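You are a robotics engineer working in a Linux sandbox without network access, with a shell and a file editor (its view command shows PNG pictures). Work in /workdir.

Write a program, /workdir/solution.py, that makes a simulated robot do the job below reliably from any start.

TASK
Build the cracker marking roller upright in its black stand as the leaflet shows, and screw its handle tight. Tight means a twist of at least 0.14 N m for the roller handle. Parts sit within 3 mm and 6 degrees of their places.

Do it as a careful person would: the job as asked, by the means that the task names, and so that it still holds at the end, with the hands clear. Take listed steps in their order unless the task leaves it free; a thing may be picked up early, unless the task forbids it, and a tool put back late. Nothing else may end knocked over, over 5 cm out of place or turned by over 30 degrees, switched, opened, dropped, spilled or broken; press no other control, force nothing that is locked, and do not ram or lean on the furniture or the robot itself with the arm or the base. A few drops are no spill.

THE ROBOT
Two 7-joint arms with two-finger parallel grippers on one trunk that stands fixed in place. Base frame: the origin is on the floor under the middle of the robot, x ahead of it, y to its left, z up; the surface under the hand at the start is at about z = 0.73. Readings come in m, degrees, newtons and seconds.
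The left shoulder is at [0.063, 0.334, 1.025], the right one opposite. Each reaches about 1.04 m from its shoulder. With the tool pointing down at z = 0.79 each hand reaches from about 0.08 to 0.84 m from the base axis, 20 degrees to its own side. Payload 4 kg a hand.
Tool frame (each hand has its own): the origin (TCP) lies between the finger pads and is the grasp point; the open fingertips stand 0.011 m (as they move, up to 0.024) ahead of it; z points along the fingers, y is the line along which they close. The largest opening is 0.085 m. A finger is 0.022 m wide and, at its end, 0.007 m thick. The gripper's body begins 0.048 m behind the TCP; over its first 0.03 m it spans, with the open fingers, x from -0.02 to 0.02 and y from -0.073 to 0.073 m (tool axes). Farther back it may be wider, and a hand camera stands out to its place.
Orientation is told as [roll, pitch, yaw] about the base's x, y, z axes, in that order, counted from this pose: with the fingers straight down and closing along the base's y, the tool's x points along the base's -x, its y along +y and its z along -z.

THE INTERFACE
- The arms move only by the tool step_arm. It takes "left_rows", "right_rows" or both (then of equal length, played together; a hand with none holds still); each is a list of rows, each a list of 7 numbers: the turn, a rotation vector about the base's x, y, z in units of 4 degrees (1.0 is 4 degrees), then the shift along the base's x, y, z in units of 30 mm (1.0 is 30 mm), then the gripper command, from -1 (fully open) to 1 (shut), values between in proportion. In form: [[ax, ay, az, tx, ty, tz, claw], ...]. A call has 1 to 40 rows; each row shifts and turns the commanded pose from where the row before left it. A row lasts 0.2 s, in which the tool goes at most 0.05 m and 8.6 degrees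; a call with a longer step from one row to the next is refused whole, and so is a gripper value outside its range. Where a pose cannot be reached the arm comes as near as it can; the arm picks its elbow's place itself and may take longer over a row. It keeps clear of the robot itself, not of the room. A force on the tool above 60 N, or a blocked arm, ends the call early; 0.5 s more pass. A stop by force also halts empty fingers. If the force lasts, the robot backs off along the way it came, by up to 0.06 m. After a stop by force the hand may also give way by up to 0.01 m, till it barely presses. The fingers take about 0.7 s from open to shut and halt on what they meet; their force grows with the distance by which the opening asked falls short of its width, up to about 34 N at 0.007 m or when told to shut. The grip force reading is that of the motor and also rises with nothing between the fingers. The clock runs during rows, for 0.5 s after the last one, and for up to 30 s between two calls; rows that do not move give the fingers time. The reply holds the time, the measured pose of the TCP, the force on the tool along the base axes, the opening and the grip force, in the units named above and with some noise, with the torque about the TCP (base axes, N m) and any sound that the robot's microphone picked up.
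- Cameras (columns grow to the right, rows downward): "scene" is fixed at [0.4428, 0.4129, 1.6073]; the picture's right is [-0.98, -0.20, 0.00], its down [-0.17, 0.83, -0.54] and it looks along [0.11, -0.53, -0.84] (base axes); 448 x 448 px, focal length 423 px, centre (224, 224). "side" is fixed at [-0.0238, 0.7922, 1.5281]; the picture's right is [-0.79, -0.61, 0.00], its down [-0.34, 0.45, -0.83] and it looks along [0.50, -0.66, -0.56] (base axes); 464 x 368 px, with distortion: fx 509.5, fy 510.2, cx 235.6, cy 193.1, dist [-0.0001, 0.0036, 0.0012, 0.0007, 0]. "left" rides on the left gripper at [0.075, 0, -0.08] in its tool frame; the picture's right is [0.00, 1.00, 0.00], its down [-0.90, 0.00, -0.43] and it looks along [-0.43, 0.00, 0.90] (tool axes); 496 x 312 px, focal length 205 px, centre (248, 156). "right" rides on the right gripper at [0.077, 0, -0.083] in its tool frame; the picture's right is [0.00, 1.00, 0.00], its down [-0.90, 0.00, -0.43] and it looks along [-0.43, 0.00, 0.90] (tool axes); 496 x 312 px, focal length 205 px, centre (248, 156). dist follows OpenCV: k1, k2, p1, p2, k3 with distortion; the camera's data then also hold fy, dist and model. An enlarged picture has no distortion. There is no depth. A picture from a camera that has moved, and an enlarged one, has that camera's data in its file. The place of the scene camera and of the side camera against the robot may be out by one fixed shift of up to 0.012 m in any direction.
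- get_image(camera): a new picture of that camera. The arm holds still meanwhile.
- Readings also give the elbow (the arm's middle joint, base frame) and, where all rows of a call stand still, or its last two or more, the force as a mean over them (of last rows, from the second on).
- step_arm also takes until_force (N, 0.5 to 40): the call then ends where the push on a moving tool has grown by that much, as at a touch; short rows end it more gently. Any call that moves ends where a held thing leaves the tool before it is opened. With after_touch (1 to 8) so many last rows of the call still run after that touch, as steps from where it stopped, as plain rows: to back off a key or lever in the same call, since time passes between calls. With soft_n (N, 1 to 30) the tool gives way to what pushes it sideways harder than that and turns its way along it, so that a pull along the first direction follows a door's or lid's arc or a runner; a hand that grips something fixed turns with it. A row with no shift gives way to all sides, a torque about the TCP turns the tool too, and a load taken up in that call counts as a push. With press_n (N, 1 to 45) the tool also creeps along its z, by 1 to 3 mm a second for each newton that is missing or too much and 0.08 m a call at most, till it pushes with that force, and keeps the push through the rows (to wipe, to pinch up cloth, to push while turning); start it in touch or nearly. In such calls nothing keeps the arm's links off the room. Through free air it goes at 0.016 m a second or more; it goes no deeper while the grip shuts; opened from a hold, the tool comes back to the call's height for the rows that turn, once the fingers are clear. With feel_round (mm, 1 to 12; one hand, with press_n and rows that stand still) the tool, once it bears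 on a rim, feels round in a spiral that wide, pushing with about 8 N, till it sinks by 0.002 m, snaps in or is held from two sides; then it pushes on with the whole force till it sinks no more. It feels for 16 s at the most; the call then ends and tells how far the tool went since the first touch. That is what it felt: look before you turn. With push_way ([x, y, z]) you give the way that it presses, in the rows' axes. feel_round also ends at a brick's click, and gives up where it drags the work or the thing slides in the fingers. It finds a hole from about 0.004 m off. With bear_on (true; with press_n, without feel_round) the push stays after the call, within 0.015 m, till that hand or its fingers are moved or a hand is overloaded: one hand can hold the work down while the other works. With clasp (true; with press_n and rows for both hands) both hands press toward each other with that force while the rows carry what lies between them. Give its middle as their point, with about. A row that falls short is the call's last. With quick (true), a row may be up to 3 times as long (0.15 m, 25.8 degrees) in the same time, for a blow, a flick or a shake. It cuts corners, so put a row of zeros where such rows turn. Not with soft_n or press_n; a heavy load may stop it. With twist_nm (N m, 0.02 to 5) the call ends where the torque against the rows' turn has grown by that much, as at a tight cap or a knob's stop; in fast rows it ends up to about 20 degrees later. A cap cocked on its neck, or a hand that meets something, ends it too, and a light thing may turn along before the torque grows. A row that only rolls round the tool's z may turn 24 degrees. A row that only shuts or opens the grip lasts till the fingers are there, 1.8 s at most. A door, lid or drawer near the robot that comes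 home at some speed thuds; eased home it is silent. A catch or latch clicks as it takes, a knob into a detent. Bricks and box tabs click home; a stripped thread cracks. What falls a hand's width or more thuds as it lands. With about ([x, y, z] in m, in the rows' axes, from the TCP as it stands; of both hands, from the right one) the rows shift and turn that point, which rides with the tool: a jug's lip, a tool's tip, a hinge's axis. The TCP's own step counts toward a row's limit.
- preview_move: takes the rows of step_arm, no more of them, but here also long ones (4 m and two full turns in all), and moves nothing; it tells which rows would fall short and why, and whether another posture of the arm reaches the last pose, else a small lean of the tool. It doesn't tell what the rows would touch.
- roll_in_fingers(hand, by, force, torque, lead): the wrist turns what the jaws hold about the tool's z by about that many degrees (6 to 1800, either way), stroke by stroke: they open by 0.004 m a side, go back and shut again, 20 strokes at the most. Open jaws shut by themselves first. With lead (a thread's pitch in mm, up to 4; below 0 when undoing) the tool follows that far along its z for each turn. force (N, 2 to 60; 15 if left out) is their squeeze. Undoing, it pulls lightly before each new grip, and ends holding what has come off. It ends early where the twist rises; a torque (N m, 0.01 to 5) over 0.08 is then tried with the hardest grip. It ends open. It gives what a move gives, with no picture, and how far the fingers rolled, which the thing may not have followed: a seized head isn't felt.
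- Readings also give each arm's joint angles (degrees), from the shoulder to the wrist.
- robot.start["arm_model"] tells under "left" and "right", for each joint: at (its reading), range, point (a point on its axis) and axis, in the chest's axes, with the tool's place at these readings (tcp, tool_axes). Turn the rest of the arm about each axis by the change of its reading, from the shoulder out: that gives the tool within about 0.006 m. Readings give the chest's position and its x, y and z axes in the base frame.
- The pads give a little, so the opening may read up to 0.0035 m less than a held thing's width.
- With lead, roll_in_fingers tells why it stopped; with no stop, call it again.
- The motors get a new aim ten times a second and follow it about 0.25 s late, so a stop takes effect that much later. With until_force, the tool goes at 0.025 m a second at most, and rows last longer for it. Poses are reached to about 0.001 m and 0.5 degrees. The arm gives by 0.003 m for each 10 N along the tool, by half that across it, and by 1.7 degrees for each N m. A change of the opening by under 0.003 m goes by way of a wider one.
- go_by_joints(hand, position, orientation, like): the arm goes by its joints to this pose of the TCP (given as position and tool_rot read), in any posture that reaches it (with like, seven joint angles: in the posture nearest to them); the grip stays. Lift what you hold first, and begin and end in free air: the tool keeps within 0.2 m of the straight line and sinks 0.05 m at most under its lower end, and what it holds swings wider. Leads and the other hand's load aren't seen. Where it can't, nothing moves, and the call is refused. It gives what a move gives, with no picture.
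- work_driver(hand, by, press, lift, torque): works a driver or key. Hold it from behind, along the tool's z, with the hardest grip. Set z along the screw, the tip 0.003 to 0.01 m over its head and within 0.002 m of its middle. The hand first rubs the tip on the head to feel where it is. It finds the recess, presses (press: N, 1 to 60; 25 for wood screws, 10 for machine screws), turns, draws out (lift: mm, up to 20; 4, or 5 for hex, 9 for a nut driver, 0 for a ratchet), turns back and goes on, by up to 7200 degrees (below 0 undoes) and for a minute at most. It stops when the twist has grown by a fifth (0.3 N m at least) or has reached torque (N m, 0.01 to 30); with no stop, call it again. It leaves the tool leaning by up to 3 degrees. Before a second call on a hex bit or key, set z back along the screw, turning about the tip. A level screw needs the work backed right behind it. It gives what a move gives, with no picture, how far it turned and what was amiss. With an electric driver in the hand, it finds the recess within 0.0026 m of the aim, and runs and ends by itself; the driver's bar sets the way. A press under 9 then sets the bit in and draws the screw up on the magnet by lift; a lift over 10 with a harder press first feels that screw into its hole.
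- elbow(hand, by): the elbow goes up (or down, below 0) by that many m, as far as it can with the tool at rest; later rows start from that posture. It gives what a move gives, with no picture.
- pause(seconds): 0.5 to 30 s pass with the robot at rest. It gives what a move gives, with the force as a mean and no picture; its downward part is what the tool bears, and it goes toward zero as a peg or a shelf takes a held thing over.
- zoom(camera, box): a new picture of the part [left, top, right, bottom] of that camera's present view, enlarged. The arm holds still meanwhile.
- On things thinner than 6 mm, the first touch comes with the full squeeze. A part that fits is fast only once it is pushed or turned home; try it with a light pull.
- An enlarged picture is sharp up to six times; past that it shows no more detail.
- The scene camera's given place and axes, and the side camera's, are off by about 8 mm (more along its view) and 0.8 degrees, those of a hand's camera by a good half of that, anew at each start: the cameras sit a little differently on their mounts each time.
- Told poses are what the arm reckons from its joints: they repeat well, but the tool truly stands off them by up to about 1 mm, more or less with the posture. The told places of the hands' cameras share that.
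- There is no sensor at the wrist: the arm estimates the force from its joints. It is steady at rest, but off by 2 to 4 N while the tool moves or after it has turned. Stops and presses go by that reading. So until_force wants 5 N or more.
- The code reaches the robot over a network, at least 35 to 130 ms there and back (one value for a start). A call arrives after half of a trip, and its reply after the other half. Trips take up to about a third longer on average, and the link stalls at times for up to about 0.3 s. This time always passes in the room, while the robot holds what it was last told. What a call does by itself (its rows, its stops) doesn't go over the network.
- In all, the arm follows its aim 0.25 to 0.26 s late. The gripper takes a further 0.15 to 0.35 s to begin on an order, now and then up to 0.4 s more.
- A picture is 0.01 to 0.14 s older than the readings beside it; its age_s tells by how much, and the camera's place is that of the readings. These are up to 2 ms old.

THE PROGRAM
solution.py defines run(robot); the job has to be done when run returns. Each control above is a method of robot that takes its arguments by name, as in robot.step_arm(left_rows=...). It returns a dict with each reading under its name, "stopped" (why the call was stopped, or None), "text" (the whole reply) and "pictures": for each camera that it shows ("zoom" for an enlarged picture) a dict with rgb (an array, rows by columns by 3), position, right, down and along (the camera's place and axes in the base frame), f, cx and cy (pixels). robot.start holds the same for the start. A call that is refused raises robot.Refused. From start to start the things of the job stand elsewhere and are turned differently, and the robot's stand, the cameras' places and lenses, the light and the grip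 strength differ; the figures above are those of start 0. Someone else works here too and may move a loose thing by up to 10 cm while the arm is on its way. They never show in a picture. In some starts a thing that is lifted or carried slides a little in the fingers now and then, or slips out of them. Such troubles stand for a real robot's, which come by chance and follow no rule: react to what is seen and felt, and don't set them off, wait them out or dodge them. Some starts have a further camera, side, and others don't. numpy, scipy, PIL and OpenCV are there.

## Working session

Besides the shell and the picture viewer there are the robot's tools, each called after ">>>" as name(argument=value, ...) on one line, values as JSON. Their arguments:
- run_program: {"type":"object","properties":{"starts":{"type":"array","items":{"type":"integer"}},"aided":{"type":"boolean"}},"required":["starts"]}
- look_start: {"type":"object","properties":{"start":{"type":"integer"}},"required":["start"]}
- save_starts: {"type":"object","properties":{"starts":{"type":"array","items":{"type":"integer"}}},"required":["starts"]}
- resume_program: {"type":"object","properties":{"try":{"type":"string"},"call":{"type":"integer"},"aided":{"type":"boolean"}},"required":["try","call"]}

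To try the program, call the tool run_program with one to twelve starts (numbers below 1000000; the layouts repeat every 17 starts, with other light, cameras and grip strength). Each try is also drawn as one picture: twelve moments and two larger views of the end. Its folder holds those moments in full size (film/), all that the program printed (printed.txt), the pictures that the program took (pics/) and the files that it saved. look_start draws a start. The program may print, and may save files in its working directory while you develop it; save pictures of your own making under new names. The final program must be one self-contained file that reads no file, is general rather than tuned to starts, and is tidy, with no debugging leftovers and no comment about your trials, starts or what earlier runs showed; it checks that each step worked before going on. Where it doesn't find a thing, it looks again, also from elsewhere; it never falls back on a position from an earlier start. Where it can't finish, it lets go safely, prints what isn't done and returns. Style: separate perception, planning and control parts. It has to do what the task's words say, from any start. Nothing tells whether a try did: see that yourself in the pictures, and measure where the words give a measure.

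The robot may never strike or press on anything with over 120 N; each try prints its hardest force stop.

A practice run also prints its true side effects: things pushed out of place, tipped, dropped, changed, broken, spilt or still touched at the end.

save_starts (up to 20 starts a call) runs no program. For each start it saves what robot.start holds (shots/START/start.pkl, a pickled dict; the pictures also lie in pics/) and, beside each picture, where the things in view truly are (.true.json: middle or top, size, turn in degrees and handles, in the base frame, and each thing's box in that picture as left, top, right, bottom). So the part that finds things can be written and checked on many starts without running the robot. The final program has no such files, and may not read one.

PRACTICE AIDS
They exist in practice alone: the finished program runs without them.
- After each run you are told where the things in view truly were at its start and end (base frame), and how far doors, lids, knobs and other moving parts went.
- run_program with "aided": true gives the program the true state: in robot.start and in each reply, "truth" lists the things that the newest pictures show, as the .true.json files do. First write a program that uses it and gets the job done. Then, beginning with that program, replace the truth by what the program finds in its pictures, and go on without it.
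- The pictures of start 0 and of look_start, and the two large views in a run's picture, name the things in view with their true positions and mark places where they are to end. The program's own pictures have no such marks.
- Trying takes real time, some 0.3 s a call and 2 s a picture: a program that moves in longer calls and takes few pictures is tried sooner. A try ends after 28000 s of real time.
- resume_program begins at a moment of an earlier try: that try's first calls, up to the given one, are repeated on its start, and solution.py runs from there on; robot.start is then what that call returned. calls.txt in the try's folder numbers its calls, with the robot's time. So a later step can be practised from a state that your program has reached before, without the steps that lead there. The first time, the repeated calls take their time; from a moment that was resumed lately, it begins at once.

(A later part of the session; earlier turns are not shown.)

```bash
cd /workdir && wc -l src/*.py && cat src/00_head.py src/10_pictures.py
```

```text
  214 src/00_head.py
  333 src/10_pictures.py
  234 src/11_find.py
  361 src/20_plan.py
  161 src/21_strokes.py
  125 src/30_control.py
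 1428 total
"""Build the cracker marking roller upright in its stand and screw its handle tight.

The file has five parts: the things and their geometry, perception (hand cameras),
planning (postures, routes, grasps), control (the robot's calls) and the job itself.
Lengths are in metres, angles in radians unless a name says otherwise.
"""
from dataclasses import dataclass, field, replace
from itertools import product

import cv2
import numpy as np
from scipy.spatial.transform import Rotation

# ======================================================================================
# Things and geometry
# ======================================================================================

HANDS = ("left", "right")
EX, EY, EZ = np.eye(3)
DEG = np.pi / 180

# The leaflet's steps 3 to 11, from the axle's grip upward. The handle comes last.
STACK = ("guide ring", "short spacer", "marking wheel", "long spacer", "marking wheel",
         "long spacer", "marking wheel", "short spacer", "guide ring")

# Half sizes in each thing's own frame; z is its axis. The axle's frame lies in the middle
# of its red grip with z toward the thread, the handle's z points away from its hole.
HALF_SIZE = {
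    "guide ring": (0.029, 0.029, 0.005),
    "short spacer": (0.017, 0.017, 0.006),
    "long spacer": (0.017, 0.017, 0.011),
    "marking wheel": (0.027, 0.027, 0.006),
    "handle": (0.012, 0.012, 0.030),
    "axle": (0.012, 0.012, 0.030),
    "stand": (0.055, 0.055, 0.020),
    "board": (0.160, 0.360, 0.005),
}
DISCS = frozenset(STACK)
BORE_RADIUS = 0.0045
HUB_RADIUS = 0.013
WHEEL_RIM_HALF = 0.001
CHAMFER = 0.0006
GRIP_ROUNDING = 0.002
ROD_RADIUS = 0.004
ROD_LENGTH = 0.140
SOCKET_HALF = 0.0128
SOCKET_DEPTH = 0.034
THREAD_PITCH = 0.00125
HANDLE_LEAD_IN = 0.010    # how far the handle slides onto the rod before the thread takes
LEAFLET_WIDTH, LEAFLET_DEPTH, LEAFLET_HEIGHT = 0.42, 0.193, 0.265
LEAFLET_LEAN = 30 * DEG
TABLE_Z = 0.730
BOARD_Z = TABLE_Z + 2 * HALF_SIZE["board"][2]

MAX_OPENING = 0.085
PAD_HALF_WIDTH, PAD_LENGTH, PAD_THICKNESS = 0.011, 0.0375, 0.0065
WITHDRAW = 0.06
SCREW_STROKE = 180 * DEG
FINGERS_DOWN = np.diag([-1.0, 1.0, -1.0])


class Trouble(Exception):
    """A step did not work; the text says what was seen or felt."""


def unit(v):
    v = np.asarray(v, float)
    return v / np.maximum(np.linalg.norm(v, axis=-1, keepdims=True), 1e-12)


def turn(rotation_vector):
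    return Rotation.from_rotvec(rotation_vector).as_matrix()


def turn_between(start, end):
    """The rotation vector, in base axes, that takes orientation start to orientation end."""
    return Rotation.from_matrix(end @ np.swapaxes(start, -1, -2)).as_rotvec()


def angle_between(a, b):
    return float(np.arccos(np.clip(unit(a) @ unit(b), -1, 1)))


def swing(a, b):
    """The smallest rotation that takes direction a to direction b."""
    axis = np.cross(a, b)
    if np.linalg.norm(axis) < 1e-9:
        axis = np.cross(a, EX if abs(unit(a)[0]) < 0.9 else EY)
    return turn(unit(axis) * angle_between(a, b))


def hand_rotation(yaw, lean):
    """Fingers down, leaned so that the camera's side rises, then turned about the vertical."""
    return turn(yaw * EZ) @ turn(lean * EY) @ FINGERS_DOWN


def fingertip_reach(opening):
    """How far the fingertips stand ahead of the TCP; they swing on parallel links."""
    link = 0.0571
    return 0.024 - 0.9 * (link - np.sqrt(link ** 2 - (opening / 2 - 0.0046) ** 2))


@dataclass(frozen=True, eq=False)
class Pose:
    """A place p and an orientation R, whose columns are the frame's axes."""
    p: np.ndarray
    R: np.ndarray = field(default_factory=lambda: np.eye(3))

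    @property
    def axis(self):
        return self.R[:, 2]

    def __matmul__(self, other):
        return Pose(self.apply(other.p), self.R @ other.R)

    def inverse(self):
        return Pose(-self.R.T @ self.p, self.R.T)

    def apply(self, points):
        return np.asarray(points) @ self.R.T + self.p

    def local(self, points):
        return (np.asarray(points) - self.p) @ self.R

    def shifted(self, shift):
        return Pose(self.p + shift, self.R)

    def nudged(self, x):
        """Shifted along its own axes by x[:3] and turned about them by x[3:]."""
        return self @ Pose(np.array(x[:3], float), turn(x[3:]))

    def turned(self, rotation, about):
        return Pose(about + rotation @ (self.p - about), rotation @ self.R)

    def toward(self, other, share):
        return Pose(self.p + share * (other.p - self.p),
                    turn(share * turn_between(self.R, other.R)) @ self.R)

    def gap(self, other):
        """The distance and the angle to another pose."""
        return np.linalg.norm(other.p - self.p), np.linalg.norm(turn_between(self.R, other.R))


def upright(place, yaw=0.0):
    return Pose(np.array(place, float), turn(yaw * EZ))


def circle(radius, z, count):
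    angles = np.linspace(0, 2 * np.pi, count, endpoint=False)
    return np.c_[radius * np.cos(angles), radius * np.sin(angles), np.full(count, z)]


def hull_points(kind):
    """The points of a part, in its own frame, on which it can rest."""
    radius, _, half = HALF_SIZE[kind]
    if kind not in DISCS:
        return np.array([(x, y, z) for x in (-1, 1) for y in (-1, 1) for z in (-1, 0, 1)]) * HALF_SIZE[kind]
    rim_half = WHEEL_RIM_HALF if kind == "marking wheel" else half
    rings = (radius, rim_half), (HUB_RADIUS, half), (BORE_RADIUS, half)
    return np.vstack([circle(r, side * z, 24) for r, z in rings for side in (-1, 1)])


@dataclass(eq=False)
class Thing:
    kind: str
    pose: Pose
    hole_known: bool = False    # of the handle: whether its pose is known to point the right way

    @property
    def half(self):
        return np.array(HALF_SIZE[self.kind])

    @property
    def tilt(self):
        return angle_between(self.pose.axis, EZ)


@dataclass
class Scene:
    """What is known of the work place."""
    board: Thing = None
    leaflet: Pose = None    # the middle of its front foot line; x points away from the robot
    stand: Thing = None
    loose: list = field(default_factory=list)
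    stack_height: float = None    # of the discs on the axle; None while the stand is empty

    @property
    def shoulder(self):
        """The top of the seated axle's grip, on which the first disc rests."""
        rise = HALF_SIZE["stand"][2] - SOCKET_DEPTH + 2 * HALF_SIZE["axle"][2]
        return self.stand.pose.p + rise * EZ

    @property
    def tip(self):
        return self.shoulder + ROD_LENGTH * EZ

    def off_board(self, point):
        """How far a point lies beyond the board's edge, seen from above; below 0 on the board."""
        return np.max(np.abs(self.board.pose.local(point)[..., :2]) - self.board.half[:2], axis=-1)

    def surface_z(self, point):
        """The height of the table, the board or the stand under points."""
        z = np.where(self.off_board(point) < 0, BOARD_Z, TABLE_Z)
        if self.stand is None:
            return z
        on_stand = np.abs(self.stand.pose.local(point)[..., :2]).max(-1) < self.stand.half[0]
        return np.where(on_stand, self.stand.pose.p[2] + self.stand.half[2], z)

    def settled(self, kind, pose):
        """The pose raised or lowered until the part just touches what lies under it."""
        points = pose.apply(hull_points(kind))
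        return pose.shifted((self.surface_z(points) - points[:, 2]).max() * EZ)


# ======================================================================================
# Perception: pictures, and the edges that known shapes show in them
# ======================================================================================

def sample(image, pixels):
    """The image's values at any array of (column, row) places."""
    flat = np.asarray(pixels, np.float32).reshape(-1, 2)
    padded = np.pad(flat, ((0, -len(flat) % 256), (0, 0))).reshape(-1, 256, 2)
    values = cv2.remap(image, padded, None, cv2.INTER_LINEAR, borderMode=cv2.BORDER_REPLICATE)
    return values.reshape(-1, *image.shape[2:])[:len(flat)].reshape(pixels.shape[:-1] + image.shape[2:])


def told_eye(raw):
    axes = np.column_stack([raw["right"], raw["down"], raw["along"]])
    return Pose(np.array(raw["position"], float), Rotation.from_matrix(axes).as_matrix())


class HandCamera:
    """A hand's camera: where it is told to sit in the tool frame, and where it truly sits."""

    def __init__(self, raw, tool):
        self.told_mount = self.mount = tool.inverse() @ told_eye(raw)
        self.f, self.centre = raw["f"], np.array([raw["cx"], raw["cy"]])
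        self.size = np.array(raw["rgb"].shape[1::-1])

    def box_around(self, point, radius):
        """The part of the view to enlarge for a ball given in the tool frame."""
        seen = self.mount.local(point)
        middle = self.centre + self.f * seen[:2] / seen[2]
        half_height = self.f * radius * np.linalg.norm(seen) / seen[2] ** 2
        half = np.clip(half_height / self.size[1], 0.085, 0.5) * self.size
        middle = np.clip(middle, half, self.size - half)
        return np.round([*(middle - half), *(middle + half)])


class Picture:
    """One image of a hand's camera. Points given in the camera's frame are called 'seen'."""

    TO_COLOUR = np.array([[1 / 3, 1 / 3, 1 / 3], [1, -1, 0], [0, -1, 1]])

    def __init__(self, raw, camera, tcp):
        self.camera = camera
        self.tool = Pose(tcp, told_eye(raw).R @ camera.told_mount.R.T)
        self.f, self.centre = raw["f"], np.array([raw["cx"], raw["cy"]]) - 0.5
        self.rgb = np.asarray(raw["rgb"], np.float32)
        self.size = np.array(self.rgb.shape[1::-1])
        self.log = np.log(self.rgb + 10)
        self.colour = (self.log @ self.TO_COLOUR.T).astype(np.float32)
        self._directions = {}
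        self.hidden_beyond = np.full(self.rgb.shape[:2], 10, np.float32)

    @property
    def eye(self):
        return self.tool @ self.camera.mount

    def hide_behind_balls(self, centres, radii):
        depths, seen = self.hidden_beyond.copy(), self.eye.local(centres)
        for k in np.argsort(-seen[:, 2]):
            if seen[k, 2] > 0.03:
                middle = tuple(int(v) for v in self.pixels(seen[k]))
                radius = int(self.f * (radii[k] + 0.001) / seen[k, 2])
                cv2.circle(depths, middle, radius, float(seen[k, 2]), -1)
        self.hidden_beyond = np.minimum(self.hidden_beyond, depths)

    def hide_polygon(self, corners):
        cv2.fillConvexPoly(self.hidden_beyond, self.pixels(self.eye.local(corners)).astype(np.int32), 0)

    def take_for_grey(self, points):
        """Count colours from now on against the typical colour at these points."""
        colours, shown = self.colours(points)
        if shown.any():
            self.colour -= np.median(colours[shown], 0)

    def ray(self, pixel):
        return self.eye.R @ np.append((np.array(pixel) - self.centre) / self.f, 1)

    def pixels(self, seen):
        return self.centre + self.f * seen[..., :2] / np.maximum(seen[..., 2:], 0.01)

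    def shows(self, seen):
        """Which points lie within the picture and are not hidden by the hand or its load."""
        pixels = self.pixels(seen)
        inside = np.all((pixels > 2) & (pixels < self.size - 3), -1)
        column, row = np.moveaxis(np.clip(pixels, 0, self.size - 1).astype(int), -1, 0)
        return inside & (seen[..., 2] > 0.02) & (seen[..., 2] < self.hidden_beyond[row, column])

    def normals(self, seen, tangents):
        along = unit(self.pixels(seen + 1e-3 * tangents) - self.pixels(seen))
        return np.stack([-along[..., 1], along[..., 0]], -1)

    def colours(self, points):
        """Brightness, redness and blueness (logarithms) at points, and which of them show."""
        seen = self.eye.local(points)
        return sample(self.colour, self.pixels(seen)), self.shows(seen)

    def _gradients(self, image, blur):
        """Steps in brightness and in colour, across the columns and across the rows."""
        gain = np.array([1, 1.2, 1.2]) * 2.5 * np.hypot(blur, 0.8) / 8
        smooth = cv2.GaussianBlur((image @ self.TO_COLOUR.T * gain).astype(np.float32), (0, 0), blur)
        return cv2.Sobel(smooth, cv2.CV_32F, 1, 0), cv2.Sobel(smooth, cv2.CV_32F, 0, 1)

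    def agreement(self, pixels, normals, blur):
        """Near 1 where a clear edge lies across the normal, 0 on plain ground, below 0 along it."""
        level = max(0, round(2 * np.log2(blur / 0.8)))
        if level not in self._directions:
            gx, gy = self._gradients(self.log, 0.8 * 2 ** (level / 2))
            xx, yy, xy = (gx * gx).sum(-1), (gy * gy).sum(-1), (gx * gy).sum(-1)
            self._directions[level] = np.dstack([xx - yy, 2 * xy]) / (xx + yy + 0.12 ** 2)[..., None]
        doubled = np.stack([normals[..., 0] ** 2 - normals[..., 1] ** 2,
                            2 * normals[..., 0] * normals[..., 1]], -1)
        return (sample(self._directions[level], pixels) * doubled).sum(-1)

    def nearest_edges(self, pixels, normals, reach):
        """How far along each normal the most likely edge lies, and how clear it is (0 to 1)."""
        if "steps" not in self._directions:
            self._directions["steps"] = self._gradients(np.sqrt(self.rgb + 10) / 6, 0.8)
        offsets = np.arange(-2 * reach - 1, 2 * reach + 1.1, 0.5)
        places = pixels[:, None] + offsets[:, None] * normals[:, None]
        gx, gy = (sample(image, places) for image in self._directions["steps"])
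        nx, ny = normals[:, None, :1], normals[:, None, 1:]
        across = np.linalg.norm(gx * nx + gy * ny, axis=-1)
        along = np.linalg.norm(gy * nx - gx * ny, axis=-1)
        before, at, after = across[:, :-2], across[:, 1:-1], across[:, 2:]
        clear = (at > before) * (at >= after) * at ** 2 / (at ** 2 + 4 * along[:, 1:-1] ** 2 + 0.15 ** 2)
        best = np.arange(len(pixels)), np.argmax(clear * np.exp(-(offsets[1:-1] / reach) ** 2 / 2), 1)
        between = (before - after)[best] / np.minimum((before - 2 * at + after)[best], -1e-6) / 4
        return offsets[1:-1][best[1]] + np.clip(between, -0.25, 0.25), clear[best]


# A shape is a function from the eye's place, in the shape's frame, to the edges that it then
# shows: rows of a point, the edge's direction there, and a weight.

CREASE = 0.4    # an edge between two faces of one thing counts for less than its outline


def line_edge(start, end, weight=1.0, spacing=0.003):
    start, end = np.array(start, float), np.array(end, float)
    count = max(1, round(np.linalg.norm(end - start) / spacing))
    points = start + (np.arange(count)[:, None] + 0.5) / count * (end - start)
    return np.c_[points, np.tile([*unit(end - start), weight], (count, 1))]


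def circle_edge(radius, z, weight=1.0):
    points = circle(radius, z, max(14, round(2 * np.pi * radius / 0.003)))
    return np.c_[points, np.cross(EZ, points) / radius, np.full(len(points), weight)]


def cylinder_edges(radius, low, high, eye):
    edges = []
    for z, cap_shows in ((high, eye[2] > high), (low, eye[2] < low)):
        rim = circle_edge(radius, z)
        side_shows = rim[:, :2] @ eye[:2] > radius ** 2
        rim[:, 6] = np.where(side_shows != cap_shows, 1, CREASE * side_shows)
        edges.append(rim)
    distance = np.hypot(*eye[:2])
    if distance > 1.5 * radius and high - low > 0.005:
        for angle in np.arctan2(eye[1], eye[0]) + np.array([-1, 1]) * np.arccos(radius / distance):
            x, y = radius * np.cos(angle), radius * np.sin(angle)
            edges.append(line_edge((x, y, low), (x, y, high), np.hypot(*unit(eye)[:2])))
    return np.vstack(edges)


def box_edges(half, eye, rounding=0.0, spacing=0.003):
    core, edges = np.array(half) - rounding, []
    for k, along in enumerate(np.eye(3)):
        first, second = np.delete(np.eye(3), k, 0)
        for a, b in ((first, second), (first, -second), (-first, second), (-first, -second)):
            middle = (a + b) * core
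            shows = [(eye - middle) @ face > 0 for face in (a, b)]
            if any(shows):
                outward = unit(a + b if all(shows) else np.cross(along, eye - middle))
                middle = middle + rounding * outward * np.sign(outward @ (a + b))
                ends = middle + np.outer((-1, 1), along * (core[k] - 0.001))
                edges.append(line_edge(*ends, CREASE if all(shows) else 1, spacing))
    return np.vstack(edges)


def disc_shape(kind):
    radius, _, half = HALF_SIZE[kind]

    def edges(eye):
        face = np.sign(eye[2]) * (half - CHAMFER)
        bore = circle_edge(BORE_RADIUS + 0.0003, face, min(1.0, 2 * abs(unit(eye)[2])))
        if kind == "marking wheel":
            rim = cylinder_edges(radius, -WHEEL_RIM_HALF, WHEEL_RIM_HALF, eye)
            return np.vstack([rim, circle_edge(HUB_RADIUS, face, 0.15), bore])
        return np.vstack([cylinder_edges(radius, -abs(face), abs(face), eye), bore])
    return edges


def handle_shape(eye):
    return box_edges(HALF_SIZE["handle"], eye, GRIP_ROUNDING)


def rod_shape(eye, start=HALF_SIZE["axle"][2]):
    edges = cylinder_edges(ROD_RADIUS, start, HALF_SIZE["axle"][2] + ROD_LENGTH - CHAMFER, eye)
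    edges[:, 6] *= np.where(np.abs(edges[:, 5]) > 0.5, 0.5, 0.2)
    return edges


def axle_shape(eye):
    return np.vstack([handle_shape(eye), rod_shape(eye)])


def socket_shape(eye):
    top = HALF_SIZE["stand"][2]
    corners = SOCKET_HALF * np.array([(1, 1), (-1, 1), (-1, -1), (1, -1), (1, 1)])
    return np.vstack([line_edge((*a, top), (*b, top)) for a, b in zip(corners, corners[1:])])


def block_shape(eye):
    return box_edges(HALF_SIZE["stand"], eye, spacing=0.006)


def stand_shape(eye):
    return np.vstack([block_shape(eye), socket_shape(eye)])


def board_shape(eye):
    edges = box_edges(HALF_SIZE["board"], eye, spacing=0.015)
    return edges[(edges[:, 6] == 1) & (np.abs(edges[:, 5]) < 0.5)]


def pads_shape(opening):
    """The finger pads in the tool frame, as the hand's own camera sees them."""
    tip, x = fingertip_reach(opening), PAD_HALF_WIDTH
    edges = []
    for inner, outer in np.outer((1, -1), (opening / 2, opening / 2 + PAD_THICKNESS)):
        edges += [line_edge((-x, inner, tip - 0.007), (-x, inner, tip - 0.034), 1, 0.0015),
                  line_edge((0.005, inner, tip), (-0.005, inner, tip), 1, 0.001),
                  line_edge((x, outer, tip - 0.005), (x, outer, tip - 0.034), 1, 0.0015),
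                  line_edge((x, inner, tip - PAD_LENGTH), (x, outer, tip - PAD_LENGTH), CREASE, 0.001),
                  line_edge((0.0101, inner, tip - 0.0025), (0.0101, outer, tip - 0.0025), 1, 0.001)]
    return lambda eye: np.vstack(edges)


def moved_shape(shape, pose):
    """A shape set at a pose within another frame."""
    def edges(eye):
        own = shape(pose.local(eye))
        return np.c_[pose.apply(own[:, :3]), own[:, 3:6] @ pose.R.T, own[:, 6]]
    return edges


SHAPES = {"handle": handle_shape, "axle": axle_shape, "stand": stand_shape, "board": board_shape,
          **{kind: disc_shape(kind) for kind in DISCS}}


def edges_in_view(shape, seen_pose):
    """A shape's edge points, directions and weights for a pose given in a camera's frame."""
    edges = shape(seen_pose.inverse().p)
    edges = edges[edges[:, 6] > 0]
    return edges[:, :3], edges[:, 3:6], edges[:, 6]


def support(shape, pose, pictures, shifts=np.zeros((1, 3)), step=0.0007):
    """How well the pictures show the shape at this pose, for each shift: 1 at best, 0 if not at all.

    A shape of which less than half is in view gets less.
    """
    agreed, shown, whole = np.zeros(len(shifts)), np.zeros(len(shifts)), 0
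    for picture in pictures:
        eye = picture.eye
        seen_pose = eye.inverse() @ pose
        points, tangents, weights = edges_in_view(shape, seen_pose)
        seen = seen_pose.apply(points) + (shifts @ eye.R)[:, None]
        weights, whole = weights * picture.shows(seen), max(whole, weights.sum())
        if weights.any():
            normals = picture.normals(seen_pose.apply(points), tangents @ seen_pose.R.T)
            blur = 0.5 * step * picture.f / np.median(seen[0, :, 2])
            agreed += (weights * picture.agreement(picture.pixels(seen), normals, max(blur, 0.8))).sum(1)
            shown += weights.sum(1)
    return agreed / np.maximum(shown, 0.5 * whole)


def shift_grid(reach, step):
    """Shifts up to reach = (x, y, z), a step apart."""
    lines = [step * np.arange(-round(r / step), round(r / step) + 1) for r in reach]
    return np.stack(np.meshgrid(*lines), -1).reshape(-1, 3)


def search(shape, poses, pictures, reach, step):
    """Shift each pose to where the pictures support it best; gives (support, pose), best first."""
    shifts, found = shift_grid(reach, step), []
    for pose in poses:
        scores = support(shape, pose, pictures, shifts, step)
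        found.append((scores.max(), pose.shifted(shifts[scores.argmax()])))
    return sorted(found, key=lambda entry: -entry[0])


def fit_edges(sightings, spread, reach):
    """The numbers x that best lay shapes on the pictures' edges.

    sightings(x) lists (picture, shape, the shape's pose in that camera's frame). Each number is
    expected within its spread of 0, and each edge at first within reach of where x = 0 puts it.
    """
    spread = np.asarray(spread, float)
    free, x = np.flatnonzero(spread), np.zeros(len(spread))
    for share in (1, 0.7, 0.5, 0.35, 0.25, 0.25):
        nudged = [sightings(x + 0.01 * spread * (np.arange(len(x)) == k)) for k in free]
        slopes, misses, weights = [np.zeros((0, len(free)))], [[]], [[]]
        for n, (picture, shape, pose) in enumerate(sightings(x)):
            points, tangents, weight = edges_in_view(shape, pose)
            shown = picture.shows(pose.apply(points))
            if shown.sum() < 4:
                continue
            points, seen = points[shown], pose.apply(points[shown])
            pixels, normals = picture.pixels(seen), picture.normals(seen, tangents[shown] @ pose.R.T)
            scale = picture.f / np.median(seen[:, 2])
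            offsets, clear = picture.nearest_edges(pixels, normals, max(1.2, share * reach * scale))
            noise = max(0.5, 0.5 * share * reach * scale, 0.0003 * scale)
            moved = np.array([picture.pixels(other[n][2].apply(points)) for other in nudged])
            slopes.append(((moved - pixels) * normals).sum(-1).T / (0.01 * noise))
            misses.append(offsets / noise)
            weights.append(0.3 * weight[shown] * clear)
        slopes, misses, weights = (np.concatenate(part) for part in (slopes, misses, weights))
        step = np.zeros(len(free))
        for softness in (16, 4, 2, 2):
            trusted = slopes.T * weights / (1 + (misses - slopes @ step) ** 2 / softness)
            step = np.linalg.solve(trusted @ slopes + np.eye(len(free)),
                                   trusted @ misses - x[free] / spread[free])
        x[free] += step * spread[free]
    return x


def refine(shape, pose, pictures, spread, reach=0.003):
    """Fit a pose to the edges; spread tells how far it may shift along and turn about its own axes."""
    views = [picture.eye.inverse() @ pose for picture in pictures]
    x = fit_edges(lambda x: [(picture, shape, view.nudged(x)) for picture, view in zip(pictures, views)],
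                  spread, reach)
    return pose.nudged(x)
```

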